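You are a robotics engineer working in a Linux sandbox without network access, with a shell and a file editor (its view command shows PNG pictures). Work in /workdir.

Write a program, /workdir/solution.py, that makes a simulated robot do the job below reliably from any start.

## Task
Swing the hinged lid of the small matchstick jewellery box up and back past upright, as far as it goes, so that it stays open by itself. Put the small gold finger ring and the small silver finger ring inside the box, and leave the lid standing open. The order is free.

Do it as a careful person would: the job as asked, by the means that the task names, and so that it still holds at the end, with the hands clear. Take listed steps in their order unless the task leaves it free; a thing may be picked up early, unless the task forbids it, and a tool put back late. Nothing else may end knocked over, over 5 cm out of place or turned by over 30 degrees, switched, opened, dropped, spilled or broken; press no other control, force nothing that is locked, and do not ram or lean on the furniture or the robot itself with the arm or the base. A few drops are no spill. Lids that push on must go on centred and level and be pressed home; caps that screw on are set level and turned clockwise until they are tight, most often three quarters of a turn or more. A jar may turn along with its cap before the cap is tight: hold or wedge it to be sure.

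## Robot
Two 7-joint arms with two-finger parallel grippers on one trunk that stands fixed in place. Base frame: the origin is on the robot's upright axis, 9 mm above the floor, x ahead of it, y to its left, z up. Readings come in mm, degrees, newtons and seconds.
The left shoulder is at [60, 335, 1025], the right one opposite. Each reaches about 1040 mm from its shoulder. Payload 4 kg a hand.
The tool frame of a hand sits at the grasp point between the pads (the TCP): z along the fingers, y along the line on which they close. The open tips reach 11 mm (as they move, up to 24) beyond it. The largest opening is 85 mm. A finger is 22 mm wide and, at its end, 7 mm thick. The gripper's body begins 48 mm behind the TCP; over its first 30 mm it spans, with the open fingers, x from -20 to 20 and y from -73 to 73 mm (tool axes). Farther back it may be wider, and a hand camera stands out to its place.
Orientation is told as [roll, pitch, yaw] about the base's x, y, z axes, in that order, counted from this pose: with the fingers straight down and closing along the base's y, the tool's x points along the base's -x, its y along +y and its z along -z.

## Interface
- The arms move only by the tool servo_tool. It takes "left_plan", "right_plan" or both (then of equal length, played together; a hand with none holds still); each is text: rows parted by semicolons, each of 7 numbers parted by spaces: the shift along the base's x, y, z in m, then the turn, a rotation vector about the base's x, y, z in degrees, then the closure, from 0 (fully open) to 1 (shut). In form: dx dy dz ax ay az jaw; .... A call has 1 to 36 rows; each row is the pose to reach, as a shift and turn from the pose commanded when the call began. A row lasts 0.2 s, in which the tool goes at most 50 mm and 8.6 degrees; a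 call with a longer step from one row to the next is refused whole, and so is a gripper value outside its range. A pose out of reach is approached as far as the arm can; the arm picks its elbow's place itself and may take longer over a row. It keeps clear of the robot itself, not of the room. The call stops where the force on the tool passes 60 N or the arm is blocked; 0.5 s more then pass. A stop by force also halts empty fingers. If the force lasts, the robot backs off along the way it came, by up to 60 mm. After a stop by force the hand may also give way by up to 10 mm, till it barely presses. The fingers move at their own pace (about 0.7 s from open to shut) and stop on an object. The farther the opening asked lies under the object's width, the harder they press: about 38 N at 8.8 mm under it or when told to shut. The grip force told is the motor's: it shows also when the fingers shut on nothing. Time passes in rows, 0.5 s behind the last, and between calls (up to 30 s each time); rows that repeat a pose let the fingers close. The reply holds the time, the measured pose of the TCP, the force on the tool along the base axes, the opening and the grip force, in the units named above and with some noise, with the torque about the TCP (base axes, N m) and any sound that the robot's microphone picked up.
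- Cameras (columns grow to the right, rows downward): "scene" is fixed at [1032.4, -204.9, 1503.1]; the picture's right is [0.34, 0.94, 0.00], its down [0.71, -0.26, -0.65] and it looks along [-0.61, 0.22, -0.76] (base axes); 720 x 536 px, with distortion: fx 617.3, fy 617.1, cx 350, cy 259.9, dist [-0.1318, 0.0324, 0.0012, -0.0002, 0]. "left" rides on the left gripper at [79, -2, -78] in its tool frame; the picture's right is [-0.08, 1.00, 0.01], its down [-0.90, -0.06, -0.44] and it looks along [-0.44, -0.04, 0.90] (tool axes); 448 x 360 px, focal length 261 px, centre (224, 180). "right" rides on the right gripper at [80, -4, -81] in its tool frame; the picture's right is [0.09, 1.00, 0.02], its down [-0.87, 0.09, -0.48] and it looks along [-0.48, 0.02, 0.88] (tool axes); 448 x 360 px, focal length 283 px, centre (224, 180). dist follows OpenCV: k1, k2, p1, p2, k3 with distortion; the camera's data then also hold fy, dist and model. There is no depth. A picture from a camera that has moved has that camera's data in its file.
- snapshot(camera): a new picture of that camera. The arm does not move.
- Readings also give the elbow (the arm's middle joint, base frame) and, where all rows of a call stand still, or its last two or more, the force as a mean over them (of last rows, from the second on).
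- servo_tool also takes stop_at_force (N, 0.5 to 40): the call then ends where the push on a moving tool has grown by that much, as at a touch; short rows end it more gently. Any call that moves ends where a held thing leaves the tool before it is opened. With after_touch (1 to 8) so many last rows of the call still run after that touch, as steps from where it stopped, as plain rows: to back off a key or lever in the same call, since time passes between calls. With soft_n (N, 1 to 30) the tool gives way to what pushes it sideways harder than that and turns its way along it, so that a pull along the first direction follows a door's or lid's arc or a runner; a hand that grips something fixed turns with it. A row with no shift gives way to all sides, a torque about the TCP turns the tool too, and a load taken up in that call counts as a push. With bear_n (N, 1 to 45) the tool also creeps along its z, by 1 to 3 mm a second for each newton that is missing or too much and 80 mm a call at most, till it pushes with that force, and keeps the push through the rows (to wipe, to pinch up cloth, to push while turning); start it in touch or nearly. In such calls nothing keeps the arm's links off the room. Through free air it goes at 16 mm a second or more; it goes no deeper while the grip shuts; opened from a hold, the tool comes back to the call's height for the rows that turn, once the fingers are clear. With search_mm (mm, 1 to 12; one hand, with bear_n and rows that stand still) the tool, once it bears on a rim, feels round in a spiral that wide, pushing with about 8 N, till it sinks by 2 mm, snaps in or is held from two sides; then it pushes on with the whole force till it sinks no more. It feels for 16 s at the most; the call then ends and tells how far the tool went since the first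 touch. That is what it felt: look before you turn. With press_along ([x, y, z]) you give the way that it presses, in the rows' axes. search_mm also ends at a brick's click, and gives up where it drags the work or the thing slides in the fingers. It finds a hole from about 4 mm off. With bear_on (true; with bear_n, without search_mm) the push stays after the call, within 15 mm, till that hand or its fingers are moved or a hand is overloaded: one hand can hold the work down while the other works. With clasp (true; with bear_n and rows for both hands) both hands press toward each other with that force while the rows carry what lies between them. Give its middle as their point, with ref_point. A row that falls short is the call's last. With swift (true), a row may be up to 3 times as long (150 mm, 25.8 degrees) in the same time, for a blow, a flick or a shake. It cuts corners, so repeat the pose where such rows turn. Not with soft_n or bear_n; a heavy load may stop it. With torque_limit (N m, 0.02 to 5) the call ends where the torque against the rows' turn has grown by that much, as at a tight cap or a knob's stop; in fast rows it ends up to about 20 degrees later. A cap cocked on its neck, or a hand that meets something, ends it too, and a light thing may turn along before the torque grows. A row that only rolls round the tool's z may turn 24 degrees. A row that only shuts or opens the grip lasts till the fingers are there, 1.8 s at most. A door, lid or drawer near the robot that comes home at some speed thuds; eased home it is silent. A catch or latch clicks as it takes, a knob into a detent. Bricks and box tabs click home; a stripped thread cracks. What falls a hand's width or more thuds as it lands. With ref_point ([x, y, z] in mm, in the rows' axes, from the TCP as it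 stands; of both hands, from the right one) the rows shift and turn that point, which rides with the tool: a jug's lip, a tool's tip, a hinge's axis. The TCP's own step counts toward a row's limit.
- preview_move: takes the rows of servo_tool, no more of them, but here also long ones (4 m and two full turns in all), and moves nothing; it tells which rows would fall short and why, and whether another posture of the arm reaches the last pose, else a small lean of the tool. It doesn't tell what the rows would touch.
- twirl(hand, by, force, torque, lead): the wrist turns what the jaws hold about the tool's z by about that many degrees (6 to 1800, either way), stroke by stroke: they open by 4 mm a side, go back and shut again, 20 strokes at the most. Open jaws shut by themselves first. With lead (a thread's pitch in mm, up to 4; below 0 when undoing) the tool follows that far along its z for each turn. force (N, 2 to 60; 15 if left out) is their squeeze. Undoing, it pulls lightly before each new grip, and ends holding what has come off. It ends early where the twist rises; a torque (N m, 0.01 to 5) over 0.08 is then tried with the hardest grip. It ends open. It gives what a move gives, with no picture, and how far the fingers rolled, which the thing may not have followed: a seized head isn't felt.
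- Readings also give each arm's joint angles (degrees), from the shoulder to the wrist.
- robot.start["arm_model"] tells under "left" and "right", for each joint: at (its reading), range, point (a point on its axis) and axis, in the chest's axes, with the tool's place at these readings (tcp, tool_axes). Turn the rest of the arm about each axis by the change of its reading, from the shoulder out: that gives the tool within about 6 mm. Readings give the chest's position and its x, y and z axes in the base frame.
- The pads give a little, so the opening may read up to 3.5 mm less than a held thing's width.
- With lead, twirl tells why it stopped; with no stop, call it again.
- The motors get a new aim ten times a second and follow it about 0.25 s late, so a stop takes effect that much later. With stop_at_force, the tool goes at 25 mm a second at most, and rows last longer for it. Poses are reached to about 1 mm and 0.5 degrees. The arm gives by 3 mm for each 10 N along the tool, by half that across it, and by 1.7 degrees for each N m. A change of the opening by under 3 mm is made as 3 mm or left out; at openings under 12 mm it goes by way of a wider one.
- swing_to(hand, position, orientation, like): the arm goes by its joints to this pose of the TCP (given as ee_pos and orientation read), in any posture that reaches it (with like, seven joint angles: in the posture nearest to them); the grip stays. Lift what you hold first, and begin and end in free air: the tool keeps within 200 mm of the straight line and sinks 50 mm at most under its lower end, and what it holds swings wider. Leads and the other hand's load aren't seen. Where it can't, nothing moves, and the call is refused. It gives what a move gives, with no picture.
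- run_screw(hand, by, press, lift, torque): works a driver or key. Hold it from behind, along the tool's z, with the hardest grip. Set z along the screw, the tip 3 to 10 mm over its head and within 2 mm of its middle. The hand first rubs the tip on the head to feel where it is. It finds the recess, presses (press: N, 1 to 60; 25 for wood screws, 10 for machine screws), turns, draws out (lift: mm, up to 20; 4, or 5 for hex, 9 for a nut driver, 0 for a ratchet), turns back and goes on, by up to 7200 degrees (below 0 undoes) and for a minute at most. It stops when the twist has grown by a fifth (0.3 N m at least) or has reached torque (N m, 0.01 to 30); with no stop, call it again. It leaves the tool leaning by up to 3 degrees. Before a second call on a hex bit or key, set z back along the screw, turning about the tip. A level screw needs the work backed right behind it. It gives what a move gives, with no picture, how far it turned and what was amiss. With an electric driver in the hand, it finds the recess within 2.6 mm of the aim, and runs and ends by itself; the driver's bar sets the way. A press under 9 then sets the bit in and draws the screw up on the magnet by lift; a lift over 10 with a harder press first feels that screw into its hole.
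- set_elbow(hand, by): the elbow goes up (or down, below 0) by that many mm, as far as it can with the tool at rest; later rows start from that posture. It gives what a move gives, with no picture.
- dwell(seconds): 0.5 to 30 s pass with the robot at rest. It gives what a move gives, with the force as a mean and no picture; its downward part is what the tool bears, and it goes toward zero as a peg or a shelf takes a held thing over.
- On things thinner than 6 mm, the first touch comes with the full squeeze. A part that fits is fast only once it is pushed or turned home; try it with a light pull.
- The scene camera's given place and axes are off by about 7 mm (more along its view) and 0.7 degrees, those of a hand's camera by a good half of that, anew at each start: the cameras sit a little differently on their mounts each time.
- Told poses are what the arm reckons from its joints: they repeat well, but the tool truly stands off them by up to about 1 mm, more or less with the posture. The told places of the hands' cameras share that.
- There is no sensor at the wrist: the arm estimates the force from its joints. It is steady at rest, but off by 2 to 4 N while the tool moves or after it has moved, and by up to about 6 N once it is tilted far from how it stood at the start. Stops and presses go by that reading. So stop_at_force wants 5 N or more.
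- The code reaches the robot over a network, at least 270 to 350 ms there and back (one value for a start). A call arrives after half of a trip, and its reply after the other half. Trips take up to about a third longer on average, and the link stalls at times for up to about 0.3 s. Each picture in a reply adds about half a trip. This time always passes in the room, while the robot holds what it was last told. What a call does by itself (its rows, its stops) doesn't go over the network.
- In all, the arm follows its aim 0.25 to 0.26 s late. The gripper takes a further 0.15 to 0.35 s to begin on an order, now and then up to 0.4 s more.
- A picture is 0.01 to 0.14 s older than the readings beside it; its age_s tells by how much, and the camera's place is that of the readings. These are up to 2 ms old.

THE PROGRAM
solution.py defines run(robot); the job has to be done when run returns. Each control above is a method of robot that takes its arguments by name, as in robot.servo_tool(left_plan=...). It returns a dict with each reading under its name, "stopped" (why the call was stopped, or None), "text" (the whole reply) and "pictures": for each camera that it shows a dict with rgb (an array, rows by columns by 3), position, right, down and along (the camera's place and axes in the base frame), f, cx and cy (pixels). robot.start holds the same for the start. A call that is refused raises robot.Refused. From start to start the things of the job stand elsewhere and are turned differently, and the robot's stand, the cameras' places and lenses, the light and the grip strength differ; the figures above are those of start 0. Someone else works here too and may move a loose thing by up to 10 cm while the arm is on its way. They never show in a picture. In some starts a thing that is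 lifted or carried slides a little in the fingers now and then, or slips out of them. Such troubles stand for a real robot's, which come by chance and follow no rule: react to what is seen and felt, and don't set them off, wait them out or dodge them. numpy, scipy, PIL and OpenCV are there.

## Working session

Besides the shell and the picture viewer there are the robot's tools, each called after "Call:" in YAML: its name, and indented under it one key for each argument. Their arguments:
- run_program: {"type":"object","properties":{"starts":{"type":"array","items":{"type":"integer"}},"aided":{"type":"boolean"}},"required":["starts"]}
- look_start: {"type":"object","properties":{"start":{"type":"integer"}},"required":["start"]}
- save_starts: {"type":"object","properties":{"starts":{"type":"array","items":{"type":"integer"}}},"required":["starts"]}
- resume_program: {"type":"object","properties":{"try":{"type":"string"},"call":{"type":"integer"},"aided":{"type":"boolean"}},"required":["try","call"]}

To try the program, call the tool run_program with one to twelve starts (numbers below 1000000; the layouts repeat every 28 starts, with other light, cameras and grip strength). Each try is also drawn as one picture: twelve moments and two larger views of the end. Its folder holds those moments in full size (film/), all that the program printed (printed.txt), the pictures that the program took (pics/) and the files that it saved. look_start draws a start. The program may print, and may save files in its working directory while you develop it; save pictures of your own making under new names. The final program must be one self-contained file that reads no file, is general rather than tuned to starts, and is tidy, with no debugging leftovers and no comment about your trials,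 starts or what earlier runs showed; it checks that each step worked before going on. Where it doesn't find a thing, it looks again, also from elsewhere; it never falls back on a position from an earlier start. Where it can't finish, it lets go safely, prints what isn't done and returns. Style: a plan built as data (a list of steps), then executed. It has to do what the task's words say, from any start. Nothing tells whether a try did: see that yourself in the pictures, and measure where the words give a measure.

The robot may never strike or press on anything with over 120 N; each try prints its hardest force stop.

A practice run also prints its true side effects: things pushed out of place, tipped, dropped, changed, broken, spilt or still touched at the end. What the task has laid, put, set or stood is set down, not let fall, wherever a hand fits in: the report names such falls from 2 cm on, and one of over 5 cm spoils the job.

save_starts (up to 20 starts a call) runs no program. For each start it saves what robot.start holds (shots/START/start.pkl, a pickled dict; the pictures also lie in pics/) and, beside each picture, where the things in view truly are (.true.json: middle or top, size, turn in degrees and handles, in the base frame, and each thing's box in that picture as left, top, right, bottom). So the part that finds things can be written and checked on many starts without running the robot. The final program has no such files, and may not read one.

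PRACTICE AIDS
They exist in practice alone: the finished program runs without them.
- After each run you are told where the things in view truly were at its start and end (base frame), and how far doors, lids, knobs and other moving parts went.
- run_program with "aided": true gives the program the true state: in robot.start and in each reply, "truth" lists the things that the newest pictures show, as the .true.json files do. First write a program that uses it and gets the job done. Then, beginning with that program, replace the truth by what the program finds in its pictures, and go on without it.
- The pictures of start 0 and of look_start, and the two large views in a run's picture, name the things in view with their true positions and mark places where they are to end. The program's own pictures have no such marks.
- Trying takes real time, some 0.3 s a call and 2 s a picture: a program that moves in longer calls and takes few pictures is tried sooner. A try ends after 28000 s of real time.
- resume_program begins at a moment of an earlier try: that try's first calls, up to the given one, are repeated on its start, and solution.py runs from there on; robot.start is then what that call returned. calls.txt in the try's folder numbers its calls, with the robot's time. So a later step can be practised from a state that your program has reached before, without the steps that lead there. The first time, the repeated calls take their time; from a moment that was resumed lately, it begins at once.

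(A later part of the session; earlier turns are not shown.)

```bash
cd /workdir && wc -l dev/*.py && cat dev/a_base.py dev/d_hand.py
```

```text
  203 dev/a_base.py
  301 dev/b_see.py
   60 dev/c_rings.py
   17 dev/clr.py
  151 dev/collect.py
   94 dev/d_hand.py
   17 dev/data.py
  434 dev/e_job.py
   15 dev/k1.py
    5 dev/k2.py
   26 dev/kin.py
   60 dev/lib0.py
   10 dev/mos.py
    2 dev/pre.py
   20 dev/r1.py
   25 dev/r2.py
   52 dev/r3.py
   12 dev/r4.py
    5 dev/sub.py
   21 dev/t1.py
   24 dev/t2.py
   21 dev/t3.py
   37 dev/t4.py
   26 dev/t5.py
   16 dev/t6.py
   11 dev/tab.py
   10 dev/util.py
   24 dev/x1.py
   12 dev/x2.py
   23 dev/x3.py
   17 dev/x4.py
   50 dev/z_log.py
 1801 total
"""Opens the matchstick jewellery box and lays the gold and the silver ring in it.

The box is light and loose and its lid falls shut by itself, so one hand raises the lid by the
knob, turning with it, and the other takes it loosely between open fingers and swings it back to
its stop. Lengths are in mm and angles in degrees. A pose is a pair (position, rotation matrix).
"""
from collections import Counter
from contextlib import suppress
from dataclasses import dataclass, replace
from functools import cached_property, lru_cache
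from itertools import count, product
from typing import Callable

import cv2
import numpy as np
from scipy import ndimage
from scipy.optimize import least_squares
from scipy.spatial.transform import Rotation

X, Y, Z = np.eye(3)
FINGERS_DOWN = np.diag([-1.0, 1.0, -1.0])

# The box's frame stands on the table under its middle, with x toward the hinge.
HALF_DEPTH, HALF_WIDTH, BOX_HEIGHT, WALL = 37.5, 56.0, 42.0, 4.0
# The lid's frame lies in the hinge and is parallel to the box's while the lid is shut.
LID_LENGTH, LID_THICKNESS, LID_STOP = 78.0, 6.0, 110.0
KNOB, KNOB_RADIUS = np.array([-61.0, 0.0, 13.5]), 6.5
RING_RADIUS, RING_WIRE = 11.2, 3.0
# The part of the table that the arms can work on: its middle and half its extent along x and y.
FIELD, FIELD_REACH = np.array([690.0, 0.0]), np.array([270.0, 640.0])
USUAL_TABLE_HEIGHT = 760.0  # only seeds the search: the cameras measure the true height
# The least scores, out of 1, at which a thing counts as seen.
BOX_LIKENESS, RING_LIKENESS = 0.5, 0.63
PLACE = ("x", "y", "yaw")
METALS = ("gold", "silver")
LOOKOUTS = [(600, 150), (600, 420), (760, 100), (760, 350)]  # mirrored for the right hand

FULL_OPENING, KNOB_OPENING, KNOB_GRIP, CAGE_OPENING = 85, 32, 9, 30
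RING_OPENING, RING_GRIP, RING_RELEASE = 34, 17, 29
HAND_CAMERA = np.array([79.0, 0.0, -79.0])  # roughly, in the tool frame
TRAVEL_HEIGHT = 170.0  # of the TCP over the table: the fingers pass over the open lid
HANDOVER = 38.0  # the lid's angle at which the second hand takes it
# Leans of a ring grasp, each with how far off the pads' middle the ring is taken: the wire is so
# thin that leaning pads catch it only with the corners that touch the table.
GRASP_LEANS = [(0, 0), (0, 7), (0, -7), (10, 9.7), (-10, -9.7), (15, 10.2), (22, 11), (30, 11)]


class Setback(Exception):
    """A step did not work; it may be tried again."""


# ---------------------------------------------------------------- geometry

def unit(vector):
    return np.asarray(vector, float) / np.linalg.norm(vector)


def turn(axis, degrees):
    return Rotation.from_rotvec(axis * degrees, degrees=True).as_matrix()


def turn_between(first, second):
    return Rotation.from_matrix(second @ first.T).as_rotvec(degrees=True)


def blend(first, second, share):
    part = Rotation.from_rotvec(share * turn_between(first[1], second[1]), degrees=True)
    return first[0] + share * (second[0] - first[0]), part.as_matrix() @ first[1]


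def matches(first, second):
    return (np.linalg.norm(second[0] - first[0]) < 4
            and np.linalg.norm(turn_between(first[1], second[1])) < 2.5)


def in_steps(poses, step):
    """The way through the poses, without the first, in steps of limited length and turn."""
    way = []
    for start, end in zip(poses, poses[1:]):
        parts = int(np.ceil(max(1, np.linalg.norm(end[0] - start[0]) / step,
                                np.linalg.norm(turn_between(start[1], end[1])) / 8)))
        way += [blend(start, end, (part + 1) / parts) for part in range(parts)]
    return way


def pointing(yaw, lean):
    """The tool's axes with the fingers down, leaning forward by lean, headed toward yaw."""
    return turn(Z, yaw) @ turn(Y, -lean) @ FINGERS_DOWN


def raised(pose, height):
    return pose[0] + height * Z, pose[1]


def backed(pose, distance):
    return pose[0] - distance * pose[1][:, 2], pose[1]


def carried(pose, points):
    """Where points of the tool frame are at a pose."""
    return pose[0] + np.asarray(points) @ pose[1].T


def standing_on(spot, axes, middle, points):
    """The pose with the tool's point middle over a spot and its lowest point level with it."""
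    position = spot - axes @ middle
    position[2] = spot[2] - np.min(points @ axes[2])
    return position, axes


def tip_length(opening):
    """How far the fingertips reach beyond the TCP: they swing on links 57 mm long."""
    return np.sqrt(57.0 ** 2 - (opening / 2 - 6) ** 2) - 33.0


def block_points(low, high, pitch):
    axes = [np.linspace(a, b, int(np.ceil((b - a) / pitch)) + 1) for a, b in zip(low, high)]
    return np.array(list(product(*axes)))


def circle(radius):
    angles = np.radians(np.arange(0, 360, 10))
    return radius * (np.outer(np.cos(angles), X) + np.outer(np.sin(angles), Y))


def corners(low, high):
    return np.array(list(product(*zip(low, high))), float)


def fingertips(opening):
    return np.array([(x, 0, tip_length(opening)) for x in (-11, 11)])


def finger_blocks(opening):
    """Blocks (low corner, high corner) around both fingers and their links, in the tool frame."""
    pad, tip = opening / 2, tip_length(opening)
    one = np.array([[(-11, pad, tip - 12), (11, pad + 8, tip)],
                    [(-12, pad, tip - 38), (12, pad + 16, tip - 8)],
                    [(-19, pad / 2, tip - 64), (19, pad + 40, tip - 40)],
                    [(-20, 0, -78), (20, 70, tip - 64)]])
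    other = np.sort(one * [1, -1, 1], axis=1)
    return [*one, *other]


@lru_cache
def gripper_points(opening):
    """Points that fill the fingers, the gripper's body and its camera, in the tool frame."""
    body = block_points((-42, -42, -160), (42, 42, -66), 12)
    return np.vstack([*(block_points(*block, 9) for block in finger_blocks(opening)),
                      body[np.hypot(body[:, 0], body[:, 1]) < 47],
                      block_points((40, -24, -115), (104, 24, -66), 16)])


def distance_to_block(points, low, high):
    beyond = np.maximum(np.asarray(low) - points, points - np.asarray(high))
    return np.linalg.norm(np.maximum(beyond, 0), axis=-1) + np.minimum(beyond.max(axis=-1), 0)


@dataclass(frozen=True)
class Box:
    x: float
    y: float
    table: float
    yaw: float
    lid: float

    @cached_property
    def axes(self):
        return turn(Z, self.yaw)

    @cached_property
    def lid_axes(self):
        return self.axes @ turn(Y, self.lid)

    @cached_property
    def origin(self):
        return np.array([self.x, self.y, self.table])

    @cached_property
    def hinge(self):
        return self.at([HALF_DEPTH, 0, BOX_HEIGHT])

    def at(self, points):
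        return self.origin + np.asarray(points) @ self.axes.T

    def on_lid(self, points):
        return self.hinge + np.asarray(points) @ self.lid_axes.T

    def local(self, points):
        return (points - self.origin) @ self.axes

    def surrounds(self, point):
        return bool(np.all(np.abs(self.local(point)[:2]) < [HALF_DEPTH - WALL, HALF_WIDTH - WALL]))

    def clearance(self, points):
        """The least distance from the points to the walls, the lid and the knob."""
        body, lid = np.abs(self.local(points)), (points - self.hinge) @ self.lid_axes
        corner = (HALF_DEPTH, HALF_WIDTH, BOX_HEIGHT)
        blocks = [(body, (HALF_DEPTH - WALL, -WALL, -WALL), corner),
                  (body, (-WALL, HALF_WIDTH - WALL, -WALL), corner),
                  (lid, (-LID_LENGTH, -HALF_WIDTH, 0), (0, HALF_WIDTH, LID_THICKNESS)),
                  (lid, KNOB - KNOB_RADIUS, KNOB + KNOB_RADIUS)]
        return min(distance_to_block(*block).min() for block in blocks)


# ---------------------------------------------------------------- the hands

class Hand:
    """One arm with its gripper and its camera."""

    EASY_POSTURE = [-15, 20, -45, 85, 15, 82, 140]

    def __init__(self, robot, side):
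        self.robot, self.side, self.sign = robot, side, 1 if side == "left" else -1
        model = robot.start["arm_model"][side]
        shoulder, elbow, wrist = np.array(model["point"])[[1, 3, 5]]
        self.shoulder = robot.start["chest position"] + shoulder
        self.span = np.linalg.norm(elbow - shoulder) + np.linalg.norm(wrist - elbow)
        self.wrist_length = np.linalg.norm(model["tcp"] - wrist)
        self.cast, self.correction = 1.0, np.zeros(6)
        self.calibrated = self.parked = False
        self.read(robot.start)
        self.aim, self.asked_opening = self.pose, FULL_OPENING

    def read(self, reply):
        angles = Rotation.from_euler("xyz", reply[self.side + "_orientation"], degrees=True)
        self.pose = np.array(reply[self.side + "_ee_pos"]), angles.as_matrix() @ FINGERS_DOWN
        self.opening = reply[self.side + "_opening"]

    def holds(self, width):
        return self.asked_opening < width and abs(self.opening - width) < 2.5

    def within_reach(self, pose, reserve=14):
        """The pose, drawn toward the shoulder if it leaves the arm less than that reserve."""
        stretch = backed(pose, self.wrist_length)[0] - self.shoulder
        excess = max(0, np.linalg.norm(stretch) + reserve - self.span)
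        return pose[0] - excess * unit(stretch), pose[1]

    def reaches(self, pose, reserve=14):
        return np.array_equal(self.within_reach(pose, reserve)[0], pose[0])

    def bearing(self, point):
        return np.degrees(np.arctan2(point[1] - self.shoulder[1], point[0] - self.shoulder[0]))

    def move(self, *poses, step=45, opening=None, touch=None):
        """Goes through the poses. Given a touch (N), it stops at one and tells whether it did."""
        self.asked_opening = opening or self.asked_opening
        self.parked = self.parked and matches(self.aim, poses[-1])
        jaw = 1 - self.asked_opening / FULL_OPENING
        way = in_steps([self.aim, *poses], step)
        while way:
            part, way = way[:20], way[20:]
            rows = [[*(position - self.aim[0]) / 1000, *turn_between(self.aim[1], axes), jaw]
                    for position, axes in part]
            plan = "; ".join(" ".join(f"{value:.5f}" for value in row) for row in rows)
            options = {"stop_at_force": touch} if touch else {}
            reply = self.robot.servo_tool(**{self.side + "_plan": plan}, **options)
            self.read(reply)
            self.aim = self.pose
            if reply["stopped"] and touch:
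                return True
            if reply["stopped"] or not matches(self.pose, part[-1]):
                raise Setback(f"the {self.side} hand stopped: {reply['stopped'] or 'out of reach'}")
            # Rows count from the commanded pose, which the readings tell only with noise.
            self.aim = part[-1] if touch else blend(part[-1], self.pose, 0.3)
        return False

    def grip(self, opening):
        self.move(self.aim, self.aim, opening=opening)

    def park(self):
        """Goes high and to its own side, and there takes up an easy posture if it can."""
        if not self.parked:
            position, yaw = [450.0, 280.0 * self.sign, 1060.0], 15.0 * self.sign
            with suppress(Setback):
                self.move((np.array(position), pointing(yaw, 0)))
            with suppress(self.robot.Refused):
                self.read(self.robot.swing_to(hand=self.side, position=position,
                                              orientation=[0, 0, yaw], like=self.EASY_POSTURE))
                self.aim = self.pose
            self.parked = True

    def picture(self):
        return self.robot.snapshot(camera=self.side)["pictures"][self.side]

    def look(self):
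        fingers = [carried(self.pose, corners(*block)) for block in finger_blocks(self.opening)]
        return View(self.picture(), self.cast, self.correction, fingers)

    def look_down_at(self, point, distance=260, yaw=0):
        """A view of the point from as steeply above as the arm's reach allows."""
        eye_to_point = distance * unit([-0.22, 0, 1])
        poses = [(point - axes @ (HAND_CAMERA + eye_to_point), axes)
                 for axes in (pointing(yaw, lean) for lean in range(0, 50, 3))]
        poses = [raised(pose, max(0, point[2] + TRAVEL_HEIGHT - pose[0][2])) for pose in poses]
        self.move(next(filter(self.reaches, poses), poses[-1]), opening=FULL_OPENING)
        return self.look()
```

```bash
cd /workdir && cat dev/e_job.py
```

```text
# ---------------------------------------------------------------- planning the hands' poses

def knob_pose(box, lid, hand, lean):
    """Holds the knob near the pads' lower corner; the pose turns with the lid."""
    box = replace(box, lid=lid)
    axes = box.lid_axes @ pointing(-18 * hand.sign, lean)
    return box.on_lid(KNOB + 3 * Z) - axes @ [5, 0, 18.5], axes


def cage_pose(box, lid, hand, slant):
    """Has the lid's side edge loosely between the fingers, with one fingertip under the lid."""
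    box = replace(box, lid=lid)
    along = box.axes @ unit([slant, -0.85 * hand.sign, -0.44])
    across = hand.sign * unit(np.cross(along, box.lid_axes[:, 2]))
    axes = np.column_stack([across, np.cross(along, across), along])
    fingertip = [0, hand.sign * CAGE_OPENING / 2, tip_length(CAGE_OPENING)]
    return box.on_lid([-57, 34 * hand.sign, 0]) - axes @ fingertip, axes


def reachable(hand, pose_at, box, lids, choices):
    """The hand's pose as a function of the lid's angle, for the first choice within its reach."""
    for choice in choices:
        if all(hand.reaches(pose_at(box, lid, hand, choice)) for lid in lids):
            return lambda lid: pose_at(box, lid, hand, choice)
    raise Setback(f"the lid is out of the {hand.side} hand's reach")


def room_for_gripper(box, poses, opening):
    return box.clearance(np.vstack([carried(pose, gripper_points(opening)) for pose in poses]))


def way_down_to(grasp, hand):
    return [hand.within_reach(raised(grasp, TRAVEL_HEIGHT - 25)), raised(grasp, 45), grasp]


def grasps_of(ring, hand):
    """The hand's grasps of the ring from outside, each with how awkward it is."""
    tip = tip_length(RING_OPENING)
    pad = block_points((-11, 18, tip), (11, 26, tip), 2)
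    for swivel, (lean, offset) in product(range(0, 200, 15), GRASP_LEANS):
        yaw = hand.bearing(ring.position) + hand.sign * swivel
        axes = pointing(yaw, lean)
        pose = standing_on(ring.position, axes, [offset, 0, tip], fingertips(RING_OPENING))
        if abs(yaw) < 165 and hand.reaches(raised(pose, 45), reserve=3):
            clutter = ring.surface.clutter(carried(pose, np.vstack([pad, pad * [1, -1, 1]])))
            crossing = max(0, -hand.sign * ring.position[1])
            yield (2 * abs(lean) + abs(offset) + abs(swivel - 30) / 15 + crossing / 4
                   + 400 * max(0, clutter - 0.03)), hand, pose


def choose_grasp(ring, hands, box, least_room):
    """The hand and grasp that are easiest and keep best clear of the box, if there are any."""
    options = [option for hand in hands for option in grasps_of(ring, hand)]
    lowest, best = np.inf, None
    for cost, hand, pose in sorted(options, key=lambda option: option[0]):
        if cost < lowest and room_for_gripper(box, [pose], RING_OPENING) > least_room:
            room = room_for_gripper(box, in_steps(way_down_to(pose, hand), 20), RING_OPENING)
            cost += max(0, 12 - room) ** 2 / 4
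            if room > least_room and cost < lowest:
                lowest, best = cost, (hand, pose)
    return best


def resting_pose(hand, grasp, ring, spot, yaw):
    """The pose that brings a ring, as the grasp took it, down on a spot and as level as it can."""
    position, axes = grasp
    rim = (ring.position + circle(RING_RADIUS) - position) @ axes
    lowest = np.vstack([rim, fingertips(RING_RELEASE)])
    grasp_lean = np.degrees(np.arcsin(-axes[2, 0]))
    for lean in sorted(range(4, 40, 4), key=lambda lean: abs(lean - grasp_lean)):
        pose = standing_on(spot, pointing(yaw, lean), rim.mean(axis=0), lowest)
        if hand.reaches(raised(pose, 80)):
            return pose
    raise Setback(f"the place for the ring is out of the {hand.side} hand's reach")


def low_way(box, start, goal):
    """A way to carry a ring close over the table that rises only where the box is in the way."""
    def lift_needed(pose):
        return next(lift for lift in count(0, 5)
                    if room_for_gripper(box, [raised(pose, lift)], RING_RELEASE) >= margin)

    margin = min(10, room_for_gripper(box, [start], RING_RELEASE))
    _, side, height = box.local(start[0])
    beside = box.at([-15, np.copysign(HALF_WIDTH + 90, side), height]), start[1]
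    under_goal = raised(goal, start[0][2] - goal[0][2])
    ways = []
    for route in ([start, under_goal], [start, beside, under_goal]):
        poses = [start, *in_steps(route, 15)]
        lifts = ndimage.maximum_filter1d([lift_needed(pose) for pose in poses], 3)
        ways.append([*map(raised, poses, lifts), goal])
    return min(ways, key=lambda way: max(box.table + 95, *(pose[0][2] for pose in way)))


# ---------------------------------------------------------------- the job

class Job:
    """What is known of the box and the rings, and the steps that act on them.

    A step returns at once if its work is done, and raises Setback unless it sees that it worked.
    """

    def __init__(self, robot):
        self.robot = robot
        self.hands = {side: Hand(robot, side) for side in ("left", "right")}
        self.box = None
        self.last_places = {}
        self.stowed = set()

    @property
    def table(self):
        return self.box.table if self.box else USUAL_TABLE_HEIGHT

    @property
    def lid_is_open(self):
        return bool(self.box) and self.box.lid == LID_STOP

    def undone(self):
        return ([] if self.lid_is_open else ["the lid is not seen to stand open"]) + [
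            f"the {metal} ring is not seen in the box" for metal in METALS
            if metal not in self.stowed]

    # ------------------------------------------------------------ sharing the room

    def other(self, hand):
        return self.hands["right" if hand.side == "left" else "left"]

    def hand_for(self, point):
        """The hand on the point's side, with the other one out of its way."""
        hand = self.hands["left" if point[1] > 0 else "right"]
        self.other(hand).park()
        return hand

    def withdraw(self, hand):
        if hand.aim[0][2] < self.table + TRAVEL_HEIGHT - 10:
            out = backed(hand.aim, 70)
            hand.move(out, step=15)
            hand.move(backed(raised(out, max(0, self.table + TRAVEL_HEIGHT - out[0][2])), 1))

    def clear_hands(self):
        """Sets down or lets go of what the hands hold and takes them out of the way."""
        for hand in self.hands.values():
            if not hand.parked:
                with suppress(Setback, self.robot.Refused):
                    hand.grip(hand.asked_opening)
                    if hand.holds(2 * RING_RADIUS):
                        hand.move(raised(hand.aim, self.table - hand.aim[0][2]), step=3, touch=6)
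                    hand.grip(max(hand.asked_opening, RING_RELEASE))
                with suppress(Setback, self.robot.Refused):
                    self.withdraw(hand)
                hand.park()

    # ------------------------------------------------------------ looking

    def overviews(self):
        """Views of the table from one place after another."""
        for hand in self.hands.values():
            hand.park()
        picture = self.robot.snapshot(camera="scene")["pictures"]["scene"]
        yield View(picture, colour_cast(picture["rgb"]))
        for (x, y), sign in product(LOOKOUTS, (1, -1)):
            point = np.array([x, y * sign, self.table])
            yield self.hand_for(point).look_down_at(point, distance=320)

    def rings_in(self, view, centre, reach):
        return Surface(view, np.array([*centre[:2], self.table]), reach).rings()

    def box_guesses(self):
        if self.box:
            yield self.box
        for view in self.overviews():
            yield from (box for box, score in boxes_in(view, self.table) if score > BOX_LIKENESS)

    def ring_guesses(self, metal):
        if metal in self.last_places:
            yield self.last_places.pop(metal)
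        for view in self.overviews():
            rings = self.rings_in(view, FIELD, FIELD_REACH)
            self.last_places = {ring.metal: ring.position for ring in rings} | self.last_places
            yield from (ring.position for ring in sorted(rings, key=lambda r: r.metal != metal))

    def track_box(self, view):
        """Measures the box's place anew; tells whether it has stayed where it was."""
        box, score = fit_box([view], self.box, PLACE)
        if score < BOX_LIKENESS + 0.1:
            box, score = max((box, score), box_near(view, self.box), key=lambda fit: fit[1])
        if score < BOX_LIKENESS:
            raise Setback("the box is not seen as it was")
        shift, self.box = np.linalg.norm(box.origin - self.box.origin), box
        return shift < 8

    def measure_lid(self, hand, expected):
        guess = replace(self.box, lid=expected)
        box, score = fit_box([hand.look()], guess, (*PLACE, "lid"))
        if score < BOX_LIKENESS or box.lid < expected - 12:
            raise Setback("the lid has not come along")
        return box

    def find_ring(self, metal):
        for guess in self.ring_guesses(metal):
            point = np.array([*guess[:2], self.table])
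            hand = self.hand_for(point)
            for yaw in (0, 70 * hand.sign):
                view = hand.look_down_at(point, yaw=yaw)
                for ring in self.rings_in(view, point, 130):
                    if ring.metal == metal:
                        if np.linalg.norm(point - self.box.origin) < 130:
                            self.track_box(view)
                        self.note(ring)
                        return ring
        raise Setback(f"the {metal} ring is nowhere to be seen")

    def note(self, ring):
        self.last_places[ring.metal] = ring.position
        self.stowed.discard(ring.metal)
        if self.box.surrounds(ring.position):
            self.stowed.add(ring.metal)

    # ------------------------------------------------------------ handling a ring

    def feel_table(self, hand, pose):
        """Lowers the fingers to the table; notes and gives how much higher it is than thought."""
        if hand.move(raised(pose, 6), step=5, touch=8):
            raise Setback("the fingers met something above the table")
        if not hand.move(raised(pose, -9), step=1, touch=6):
            raise Setback("the fingers did not feel the table")
        rise = hand.pose[0][2] - pose[0][2]
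        self.box = replace(self.box, table=self.table + rise)
        return rise

    def pick_up(self, ring):
        """Gives the hand that holds the ring, its pose at the grasp, and the ring as it lay."""
        choice = choose_grasp(ring, self.hands.values(), self.box, least_room=1)
        if not choice:
            raise Setback(f"no hand can get at the {ring.metal} ring")
        hand, grasp = choice
        self.other(hand).park()
        hand.move(*way_down_to(grasp, hand)[:-1], opening=RING_OPENING)
        view = hand.look()
        hidden = self.box.clearance(np.linspace(ring.position, view.position, 40)) < RING_RADIUS
        for _ in range(2):
            seen = self.rings_in(view, ring.position, 10)
            if seen:
                grasp, ring = (grasp[0] + seen[0].position - ring.position, grasp[1]), seen[0]
            elif not hidden:
                raise Setback(f"the {ring.metal} ring is no longer where it was")
            # Where the ring is seen depends on the table's height, so a new height means a new aim.
            if abs(self.feel_table(hand, grasp)) < 1 or not seen:
                break
        hand.grip(RING_GRIP)
        hand.move(raised(grasp, 20), step=8)
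        if not hand.holds(2 * RING_RADIUS):
            raise Setback(f"the fingers missed the {ring.metal} ring")
        return hand, grasp, ring

    def move_ring(self, ring, spot):
        """Lays the ring on a spot of the box's frame, and gives it as it is seen afterwards."""
        hand, grasp, ring = self.pick_up(ring)

        def rest():
            return resting_pose(hand, grasp, ring, self.box.at(spot), self.box.yaw)

        try:
            for _ in range(3):
                hand.move(*low_way(self.box, hand.aim, raised(rest(), 48)))
                if spot[2] == 0 or self.track_box(hand.look()):
                    break
            else:
                raise Setback("the box does not stay in its place")
            hand.move(raised(rest(), 48))
            if hand.move(raised(rest(), 12), step=5, touch=8):
                raise Setback(f"the {ring.metal} ring did not go down freely")
            hand.move(raised(rest(), 0.5), step=2, touch=6)
            hand.grip(RING_RELEASE)
        finally:
            self.last_places[ring.metal] = hand.pose[0]
        self.withdraw(hand)
        return self.find_ring(ring.metal)

    # ------------------------------------------------------------ the steps

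    def calibrate_camera(self, side):
        hand = self.hands[side]
        if hand.calibrated:
            return
        hand.park()
        for shift in ([0, 0, 0], [20, 60 * hand.sign, -70]):
            pose, shots = (hand.aim[0] + shift, hand.aim[1]), []
            for opening in (FULL_OPENING, 56, RING_OPENING, 13):
                hand.move(pose, pose, opening=opening)
                shots.append((hand.picture(), hand.pose, hand.opening))
            hand.cast = colour_cast(shots[0][0]["rgb"])
            correction, share = calibrate_on_pads(shots)
            if share > 0.6:
                hand.correction, hand.calibrated = correction, True
                return
        raise Setback("the pads are not seen clearly")

    def find_box(self):
        for guess in self.box_guesses():
            view = self.hand_for(guess.origin).look_down_at(guess.origin)
            free = PLACE if self.box else (*PLACE, "table")
            box, score = max((fit_box([view], box_near(view, replace(guess, lid=lid))[0], free)
                              for lid in (0, LID_STOP)), key=lambda fit: fit[1])
            if score > BOX_LIKENESS and abs(box.table - USUAL_TABLE_HEIGHT) < 25:
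                self.box = box
                return view
        raise Setback("the box is nowhere to be seen")

    def free_ring(self, metal):
        """Moves the ring to a bare spot beside the box if the open lid would bar the way to it."""
        def is_free(ring):
            return choose_grasp(ring, self.hands.values(), replace(self.box, lid=LID_STOP), 18)

        if self.lid_is_open:
            return
        ring = self.find_ring(metal)
        if is_free(ring):
            return
        side = np.sign(self.box.local(ring.position)[1])
        spots = block_points((-50, 130, 0), (10, 190, 0), 15) * [1, side, 1]
        middle = self.box.at(spots.mean(axis=0))
        surface = Surface(self.hand_for(middle).look_down_at(middle), middle, 100)
        patch = block_points((-35, -35, 0), (35, 35, 0), 2)
        spot = spots[surface.clutter(self.box.at(spots)[:, None] + patch).argmin()]
        if not is_free(self.move_ring(ring, spot)):
            raise Setback(f"the {metal} ring is still too near the lid")

    def open_lid(self):
        if self.lid_is_open:
            return
        lifter = self.hand_for(self.box.origin)
        swinger = self.other(lifter)

        def knob_arc():
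            return reachable(lifter, knob_pose, self.box, (0, HANDOVER), (43, 50, 57))

        def cage_arc(box):
            return reachable(swinger, cage_pose, box, (HANDOVER, 70, LID_STOP), (0.3, 0.45, 0.6))

        views = [lifter.look_down_at(self.box.origin)]
        self.track_box(views[0])
        swinger.move(raised(backed(cage_arc(self.box)(HANDOVER), 100), 40), opening=CAGE_OPENING)
        lifter.move(*(backed(knob_arc()(0), way) for way in (110, 24)), opening=KNOB_OPENING)
        views += [swinger.look(), lifter.look()]
        if not self.track_box(views[-1]):
            raise Setback("the box has been moved")
        self.box, _ = fit_box(views, self.box, (*PLACE, "table"))

        knob = knob_arc()
        lifter.move(backed(knob(0), 22))
        lifter.move(knob(0), step=4, touch=8)
        lifter.grip(KNOB_GRIP)
        if not lifter.holds(2 * KNOB_RADIUS):
            raise Setback("the fingers missed the knob")
        lifter.move(*(raised(knob(lid), 1) for lid in np.linspace(0, HANDOVER, 20)))

        ajar = self.measure_lid(swinger, HANDOVER)
        arc = [cage_arc(ajar)(lid) for lid in np.linspace(ajar.lid - 7, LID_STOP - 4, 20)]
        swinger.move(backed(arc[0], 45))
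        swinger.move(arc[0], step=10)
        lifter.grip(KNOB_OPENING - 4)
        lifter.move(backed(lifter.aim, 30), step=15)
        lifter.move((lifter.aim[0] + [-90, 150 * lifter.sign, 70], pointing(0, 12)))
        swinger.move(*arc[1:], step=8)
        self.withdraw(swinger)
        # Past upright and untouched, the lid can only rest against its stop.
        self.box = replace(self.measure_lid(swinger, LID_STOP), lid=LID_STOP)
        lifter.park()
        swinger.park()

    def stow_ring(self, metal):
        if metal in self.stowed:
            return
        ring = self.find_ring(metal)
        if metal not in self.stowed:
            taken = [self.box.local(self.last_places[other])[1] for other in self.stowed]
            side = -taken[0] if taken else self.box.local(ring.position)[1]
            self.move_ring(ring, np.array([-2, np.copysign(18, side), WALL]))
        if metal not in self.stowed:
            raise Setback(f"the {metal} ring has come down outside the box")

    def inspect(self):
        view = self.find_box()
        self.stowed.clear()
        for ring in self.rings_in(view, self.box.origin, 130):
            self.note(ring)
        if self.undone():
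            raise Setback(", ".join(self.undone()))


@dataclass(frozen=True)
class Step:
    name: str
    action: Callable
    arguments: tuple = ()
    tries: int = 2
    essential: bool = False


PLAN = [
    Step("calibrate the left camera", Job.calibrate_camera, ("left",), tries=1),
    Step("calibrate the right camera", Job.calibrate_camera, ("right",), tries=1),
    Step("find the box", Job.find_box, essential=True),
    Step("get the gold ring clear of the lid", Job.free_ring, ("gold",), tries=5),
    Step("get the silver ring clear of the lid", Job.free_ring, ("silver",), tries=5),
    Step("open the lid", Job.open_lid, tries=5, essential=True),
    Step("put the gold ring in the box", Job.stow_ring, ("gold",), tries=6),
    Step("put the silver ring in the box", Job.stow_ring, ("silver",), tries=6),
    Step("check the lid and the rings", Job.inspect),
]


def run(robot):
    """Works through the plan; after a setback it clears the hands and starts from the top."""
    job, setbacks, pending = Job(robot), Counter(), list(PLAN)
    while pending:
        step = pending.pop(0)
        try:
            step.action(job, *step.arguments)
        except (Setback, robot.Refused) as trouble:
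            print(f"Setback while trying to {step.name}: {trouble}")
            job.clear_hands()
            setbacks[step] += 1
            if step.essential and setbacks[step] == step.tries:
                break
            pending = [step for step in PLAN if setbacks[step] < step.tries]
    job.clear_hands()
    if job.undone():
        print(f"Not done: {', '.join(job.undone())}.")
    else:
        print("Done: the lid stands open and both rings lie in the box.")
```

```bash
cd /workdir && cat dev/b_see.py dev/c_rings.py
```

```text
# ---------------------------------------------------------------- pictures

def ramp(values, low, high):
    return np.clip((values - low) / (high - low), 0, 1)


def blur(image, sigma):
    return cv2.GaussianBlur(image, (0, 0), sigma)


def peak_nearby(image):
    return cv2.dilate(blur(image, 1), np.ones((5, 5)))


def sample(image, pixels):
    return ndimage.map_coordinates(image, [pixels[..., 1], pixels[..., 0]], order=1, mode="nearest")


def colour_cast(rgb):
    """The tint of the brighter half of a picture, which mostly shows the grey table and floor."""
    pixels = rgb.reshape(-1, 3).astype(np.float32) + 1
    level = pixels.mean(axis=1, keepdims=True)
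    usable = (level[:, 0] >= np.percentile(level, 40)) & (level[:, 0] <= np.percentile(level, 90))
    return np.median((pixels / level)[usable], axis=0)


class View:
    """A white-balanced picture and its camera, moved by a correction (shift and turn)."""

    def __init__(self, picture, cast=1.0, correction=np.zeros(6), covers=()):
        told_axes = np.column_stack([picture["right"], picture["down"], picture["along"]])
        self.position = picture["position"] + told_axes @ correction[:3]
        self.axes = told_axes @ Rotation.from_rotvec(correction[3:], degrees=True).as_matrix()
        self.focal = np.array([picture["f"], picture.get("fy", picture["f"])])
        self.centre = np.array([picture["cx"], picture["cy"]]) - 0.5
        self.distortion = np.array(picture.get("dist", np.zeros(5)), float)
        self.raw, self.cast = picture["rgb"], np.float32(cast)
        self.size = np.array(self.raw.shape[1::-1])
        self.covers = covers

    @cached_property
    def uncovered(self):
        mask = np.ones(self.raw.shape[:2], np.float32)
        for points in self.covers:
            pixels = np.clip(self.project(points), -1e4, 1e4).round().astype(np.int32)
            cv2.fillConvexPoly(mask, cv2.convexHull(pixels), 0)
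        return cv2.erode(mask, np.ones((3, 3)))

    @cached_property
    def rgb(self):
        return self.raw.astype(np.float32) / self.cast

    @cached_property
    def grey(self):
        return self.rgb.mean(axis=2)

    @cached_property
    def materials(self):
        """Per pixel: how much like matchsticks it is, how much like their heads, how well lit."""
        red, green, blue = cv2.split(blur(self.rgb, 0.6))
        warmth = (red - blue) / (red + blue + 12)
        redness = (red - green) / (red + green + 12)
        sticks = ramp(warmth / np.clip(peak_nearby(warmth), 0.2, 0.32), 0.25, 0.75)
        heads = ramp(redness / np.clip(peak_nearby(redness), 0.4, 0.55), 0.45, 0.75)
        return cv2.merge([sticks, heads, ramp(red, 15, 40) * self.uncovered])

    def project(self, points):
        local = (np.asarray(points) - self.position) @ self.axes
        x, y = np.moveaxis(local[..., :2] / np.maximum(local[..., 2:], 5), -1, 0)
        k1, k2, p1, p2, k3 = self.distortion
        r2 = x * x + y * y
        radial = 1 + r2 * (k1 + r2 * (k2 + r2 * k3))
        bent = [x * radial + 2 * p1 * x * y + p2 * (r2 + 2 * x * x),
                y * radial + 2 * p2 * x * y + p1 * (r2 + 2 * y * y)]
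        return np.stack(bent, axis=-1) * self.focal + self.centre

    def shows(self, points, margin=0):
        pixels = self.project(points)
        return np.all((pixels >= margin) & (pixels < self.size - 1 - margin), axis=-1)

    def point_at_height(self, pixel, height):
        bent = ((np.asarray(pixel, float) - self.centre) / self.focal).reshape(1, 1, 2)
        ray = self.axes @ [*cv2.undistortPoints(bent, np.eye(3), self.distortion).ravel(), 1]
        return self.position + ray * (height - self.position[2]) / ray[2]

    def pixels_per_mm(self, point):
        return self.focal[0] / max((point - self.position) @ self.axes[:, 2], 5)


# ---------------------------------------------------------------- calibrating a hand's camera

def pad_outline(opening):
    """Points on the outline that the pads show to the hand's camera, and the ways outward."""
    pad, tip = opening / 2, tip_length(opening)
    edges = [((11, pad + 1.5, tip - 3.2), (11, pad + 5, tip - 3.2), Z),
             ((11, pad + 6.2, tip - 5), (11, pad + 6.2, tip - 8), Y),
             ((6, pad + 0.2, tip + 0.8), (-5, pad + 0.2, tip + 0.8), -Y),
             ((-11.8, pad + 0.2, tip - 7), (-11.8, pad + 0.2, tip - 28), -Y)]
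    rows = np.array([(point, unit(np.subtract(end, start)), outward)
                     for start, end, outward in edges for point in np.linspace(start, end, 6)])
    return np.concatenate([rows, rows * [1, -1, 1]]).transpose(1, 0, 2)


def outline_pixels(shot, correction):
    """Where the pads' outline should be in a shot (picture, pose, opening), and its normals."""
    picture, (position, axes), opening = shot
    view = View(picture, correction=correction)
    points, along, outward = pad_outline(opening) @ axes.T
    pixels = view.project(position + points)
    normals = (view.project(position + points + along) - pixels)[:, ::-1] * [1, -1]
    facing = np.sum(normals * (view.project(position + points + outward) - pixels), axis=1)
    return pixels, normals * (np.sign(facing) / np.linalg.norm(normals, axis=1))[:, None]


def calibrate_on_pads(shots):
    """The correction of a hand's camera that lays the pads' outline on their edges in the shots.

    Also gives the share of the outline that then fits.
    """
    greys = [View(shot[0]).grey for shot in shots]
    smooth = [blur(np.log(grey + 20), 1.5) for grey in greys]

    def contrast(correction):
        total = 0
        for shot, image in zip(shots, smooth):
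            pixels, normals = outline_pixels(shot, correction)
            steps = sample(image, pixels + 3 * normals) - sample(image, pixels - 3 * normals)
            total += np.minimum(steps, 0.6).sum()
        return total

    def nearest_edges(shot, grey, correction, reach):
        pixels, normals = outline_pixels(shot, correction)
        offsets = np.arange(-reach, reach + 0.01, 0.1)
        profiles = sample(grey, pixels[:, None] + offsets[:, None] * normals[:, None])
        rise = ndimage.gaussian_filter1d(profiles, 8, axis=1, order=1, mode="nearest")
        return pixels + offsets[rise.argmax(axis=1), None] * normals

    def misses(correction, edges):
        found = [np.sum((pixels - edge) * normals, axis=1) for edge, (pixels, normals)
                 in zip(edges, (outline_pixels(shot, correction) for shot in shots))]
        return np.concatenate(found)

    shifts = np.arange(-14, 15, 2.0)
    correction = max((np.array([x, y, z, 0, 0, 0]) for x, y, z
                      in product(shifts, shifts, (-12, -6, 0, 6, 12))), key=contrast)
    for reach in (7, 4, 3):
        edges = [nearest_edges(*pair, correction, reach) for pair in zip(shots, greys)]
        correction = least_squares(
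            lambda c: np.concatenate([np.tanh(misses(c, edges) * 3 / reach) * reach / 3,
                                      c / [4, 4, 6, 0.15, 0.15, 0.15]]), correction).x
    return correction, np.mean(np.abs(misses(correction, edges)) < 1)


# ---------------------------------------------------------------- seeing the box

PLAIN, WOOD, HEADS, UNSURE = (0, 0, 255), (255, 0, 255), (255, 255, 255), (0, 0, 0)
TAPE_HALF_WIDTH = 47.0


def face(axis, sign, low, high, material):
    """The side of the block from low to high that looks along sign * axis."""
    quad = np.array([low, low, high, high], float)
    quad[[1, 3], (axis + 1) % 3] = quad[[3, 1], (axis + 1) % 3]
    quad[:, axis] = high[axis] if sign > 0 else low[axis]
    return quad, sign * np.eye(3)[axis], material


def sides(low, high, material):
    return [face(axis, sign, low, high, material) for axis, sign in product((0, 1), (-1, 1))]


def body_faces():
    """The faces that the box shows, without its lid; later ones are drawn over earlier ones."""
    x, y, top, rim, band = 36.4, 54.7, 41.6, 2.3, 5.1
    return [face(2, 1, (-x, -y, 0), (x, y, top), HEADS),
            face(2, 1, (rim - x, rim - y, 0), (x - rim, y - rim, top), PLAIN),
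            face(2, 1, (5 - x, 5 - y, 0), (x - 5, y - 5, top), UNSURE),
            *sides((-x, -y, 0), (x, y, top), WOOD),
            *sides((-x, -y, top - band), (x, y, top), HEADS),
            face(0, 1, (0, -TAPE_HALF_WIDTH, top - 10), (x, TAPE_HALF_WIDTH, top), UNSURE)]


def lid_faces():
    low, high = (-76.2, -55.4, 1.9), (-1.0, 55.4, 4.5)
    strips = (low, (-72.0, *high[1:])), ((-3.5, *low[1:]), high)
    return [*(face(axis, sign, low, high, WOOD) for axis, sign in product((1, 2), (-1, 1))),
            *(face(0, sign, low, high, HEADS) for sign in (-1, 1)),
            *(face(2, sign, *strip, HEADS) for sign, strip in product((-1, 1), strips)),
            face(2, -1, (-2, -TAPE_HALF_WIDTH, 0), (2, TAPE_HALF_WIDTH, 0), UNSURE)]


BODY_FACES, LID_FACES = body_faces(), lid_faces()


def draw_box(view, box, corner, size, scale):
    """The materials that the box would show in a window of the view, drawn at a scale."""
    canvas = np.empty((size[1] * 3, size[0] * 3, 3), np.uint8)
    canvas[:] = PLAIN

    def on_canvas(points):
        pixels = (view.project(points) - corner + 0.5) * scale * 3 - 0.5
        return np.round(np.clip(pixels, -1e4, 1e4) * 16).astype(np.int32)

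    def draw(faces, place, axes):
        quads = place(np.array([entry[0] for entry in faces]))
        for (_, normal, material), quad, pixels in zip(faces, quads, on_canvas(quads)):
            if (view.position - quad[0]) @ axes @ normal > 0:
                cv2.fillConvexPoly(canvas, pixels, material, shift=4)

    parts = [(BODY_FACES, box.at, box.axes), (LID_FACES, box.on_lid, box.lid_axes)]
    sees_top = (view.position - box.hinge) @ box.lid_axes[:, 2] > 0
    for part in parts if sees_top else []:
        draw(*part)
    knob = box.on_lid(KNOB)
    radius = 0.9 * KNOB_RADIUS * view.pixels_per_mm(knob) * scale * 3
    cv2.circle(canvas, on_canvas(knob).tolist(), int(radius * 16), HEADS, -1, shift=4)
    for part in [] if sees_top else parts[::-1]:
        draw(*part)
    return cv2.resize(canvas, size, interpolation=cv2.INTER_AREA).astype(np.float32) / 255


class BoxWindow:
    """The part of a view around a guessed box, in which drawn boxes are held against it."""

    def __init__(self, view, box, mm_per_pixel, margin=9):
        self.view = view
        outline = view.project(np.vstack([
            box.at(corners((-HALF_DEPTH, -HALF_WIDTH, 0), (HALF_DEPTH, HALF_WIDTH, BOX_HEIGHT))),
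            box.on_lid([(-LID_LENGTH, y, LID_THICKNESS) for y in (-HALF_WIDTH, HALF_WIDTH)])]))
        stride = max(1.0, mm_per_pixel * view.pixels_per_mm(box.at([0, 0, BOX_HEIGHT])))
        low, high = outline.min(axis=0) - margin * stride, outline.max(axis=0) + margin * stride
        self.corner = np.clip(low, 0, view.size - 4 * stride)
        far_corner = np.clip(high, self.corner + 4 * stride, view.size)
        self.size = tuple(np.ceil((far_corner - self.corner) / stride).astype(int).tolist())
        self.scale = 1 / stride
        shrink = np.column_stack([np.eye(2) * self.scale, (0.5 - self.corner) * self.scale - 0.5])
        self.seen = cv2.warpAffine(blur(view.materials, 0.35 * stride), shrink, self.size)

    def layers(self, box):
        drawn = draw_box(self.view, box, self.corner, self.size, self.scale)
        lit = self.seen[..., 2:]
        return drawn[..., :2] * lit, self.seen[..., :2] * drawn[..., 2:] * lit

    def difference(self, box):
        drawn, seen = self.layers(box)
        return (blur(drawn - seen, 1.2) * [1, 1.5]).ravel()

    def agreement(self, box):
        """From 0 to 1: how well the drawn and the seen wood and match heads overlap."""
        drawn, seen = (blur(layer, 1.2) for layer in self.layers(box))
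        both, either = np.minimum(drawn, seen), np.maximum(drawn, seen)
        return float(np.mean(both.sum(axis=(0, 1)) / (either.sum(axis=(0, 1)) + 10)))


def fit_box(views, box, free, levels=(5, 2.5, 1)):
    """Adjusts the named fields of the box to the views, coarse to fine; gives it and its score."""
    for mm_per_pixel in levels:
        windows = [BoxWindow(view, box, mm_per_pixel) for view in views]

        def shifted(change):
            return replace(box, **{name: getattr(box, name) + d for name, d in zip(free, change)})

        def difference(change):
            return np.concatenate([window.difference(shifted(change)) for window in windows])

        nudges = np.eye(len(free)) * 0.6 * mm_per_pixel
        for _ in range(6):
            slopes = np.array([difference(nudge) - difference(-nudge) for nudge in nudges]) / 2
            steps = np.linalg.solve(slopes @ slopes.T + 0.02 * np.eye(len(free)),
                                    -slopes @ difference(np.zeros(len(free))))
            box = shifted(np.clip(1.3 * steps, -4, 4) @ nudges)
            if np.abs(steps).max() < 0.12:
                break
    return box, np.mean([BoxWindow(view, box, 1.5).agreement(box) for view in views])


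def box_near(view, guess):
    """The box, with its lid as guessed, that fits the view best within a hand's width of a guess."""
    window = BoxWindow(view, guess, 6, margin=20)
    shifts = np.arange(-100, 101, 20)
    guess = max((replace(guess, x=guess.x + dx, y=guess.y + dy)
                 for dx, dy in product(shifts, shifts)), key=window.agreement)
    fits = [fit_box([view], replace(guess, yaw=guess.yaw + swivel), PLACE, levels=[5])
            for swivel in (-25, 0, 25)]
    return fit_box([view], max(fits, key=lambda fit: fit[1])[0], PLACE)


def boxes_in(view, table):
    """The boxes that fit the larger patches of matchsticks in the view, the best first."""
    wood = np.uint8(view.materials[..., [0, 2]].min(axis=2) > 0.5)
    wood = cv2.dilate(cv2.morphologyEx(wood, cv2.MORPH_OPEN, np.ones((5, 5))), np.ones((5, 5)))
    _, labels, _, middles = cv2.connectedComponentsWithStats(wood)
    fits = []
    for label in range(1, len(middles)):
        middle = view.point_at_height(middles[label], table + BOX_HEIGHT)
        sticks, heads, _ = view.materials[labels == label].sum(0) / view.pixels_per_mm(middle) ** 2
        if sticks > 1200 and heads > 50 and np.all(np.abs(middle[:2] - FIELD) < FIELD_REACH):
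            fits += [box_near(view, Box(*middle[:2], table, 0, lid)) for lid in (0, LID_STOP)]
    return sorted(fits, key=lambda fit: -fit[1])


# ---------------------------------------------------------------- seeing the rings

class Surface:
    """A view laid flat on the level surface that lies within reach (along x, y) of a centre."""

    def __init__(self, view, centre, reach):
        self.pitch = 0.5 if np.max(reach) < 100 else 1.0
        half = np.broadcast_to(reach, 2) + 2 * RING_RADIUS
        self.corner = centre - [*half, 0]
        y, x = np.mgrid[:2 * half[1]:self.pitch, :2 * half[0]:self.pitch]
        points = self.corner + np.dstack([x, y, np.full_like(x, RING_WIRE / 2)])
        pixels = view.project(points).astype(np.float32)
        self.rgb = cv2.remap(view.rgb, pixels, None, cv2.INTER_LINEAR, None, cv2.BORDER_REPLICATE)
        self.visible = (cv2.remap(view.uncovered, pixels, None, cv2.INTER_NEAREST) > 0) & np.all(
            np.abs(points - centre)[..., :2] <= reach, axis=2)
        ground = cv2.medianBlur(np.uint8(np.minimum(self.rgb, 255)), int(3.5 / self.pitch) * 2 + 1)
        contrast = np.abs(np.log((self.rgb + 25) / (ground + np.float32(25)))).max(axis=2)
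        self.detail = blur(contrast, 0.8 / self.pitch)

    def clutter(self, points):
        """Near 0 where the surface under the points is seen to be bare."""
        detail = np.where(self.visible, self.detail, 0.1)
        return sample(detail, (points - self.corner)[..., :2] / self.pitch).mean(axis=-1)

    def rings(self):
        """The places where the detail has the shape and size of a finger ring, the best first."""
        radii = np.hypot(*np.mgrid[-18:18.1:self.pitch, -18:18.1:self.pitch])
        disc = (radii < 18) / np.sum(radii < 18)
        pattern = np.exp(-((radii - RING_RADIUS + RING_WIRE / 2) / 2.4) ** 2)
        pattern -= np.sum(pattern * disc)
        pattern /= np.sqrt(np.sum(pattern ** 2 * disc))
        root = np.sqrt(self.detail)
        variance = cv2.filter2D(self.detail, -1, disc) - cv2.filter2D(root, -1, disc) ** 2
        likeness = cv2.filter2D(root, -1, pattern * disc) / np.sqrt(np.abs(variance) + 5e-4)
        peaks = likeness == ndimage.maximum_filter(likeness, int(12 / self.pitch))
        places = sorted(np.argwhere(peaks & self.visible & (likeness > RING_LIKENESS)).tolist(),
                        key=lambda place: -likeness[tuple(place)])
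        return [Ring(self.metal_at(x, y), self.corner + np.array([x, y, 0]) * self.pitch, self, likeness[y, x])
                for y, x in places]

    def metal_at(self, x, y):
        def green_and_blue(radius):
            pixels = [x, y] + circle(radius)[:, :2] / self.pitch
            return np.array([sample(self.rgb[..., channel], pixels) for channel in (1, 2)])

        wire = green_and_blue(RING_RADIUS - RING_WIRE / 2).mean(axis=1)
        added = wire - np.median(green_and_blue(RING_RADIUS + 5), axis=1)
        yellow = added[0] - added[1] - 0.08 * max(added.sum(), 0)
        self.yellow = getattr(self, 'yellow', []) + [yellow / wire.sum()]
        return "gold" if yellow > 0.035 * wire.sum() else "silver"


@dataclass(frozen=True)
class Ring:
    metal: str
    position: np.ndarray
    surface: Surface
    score: float = 0
```

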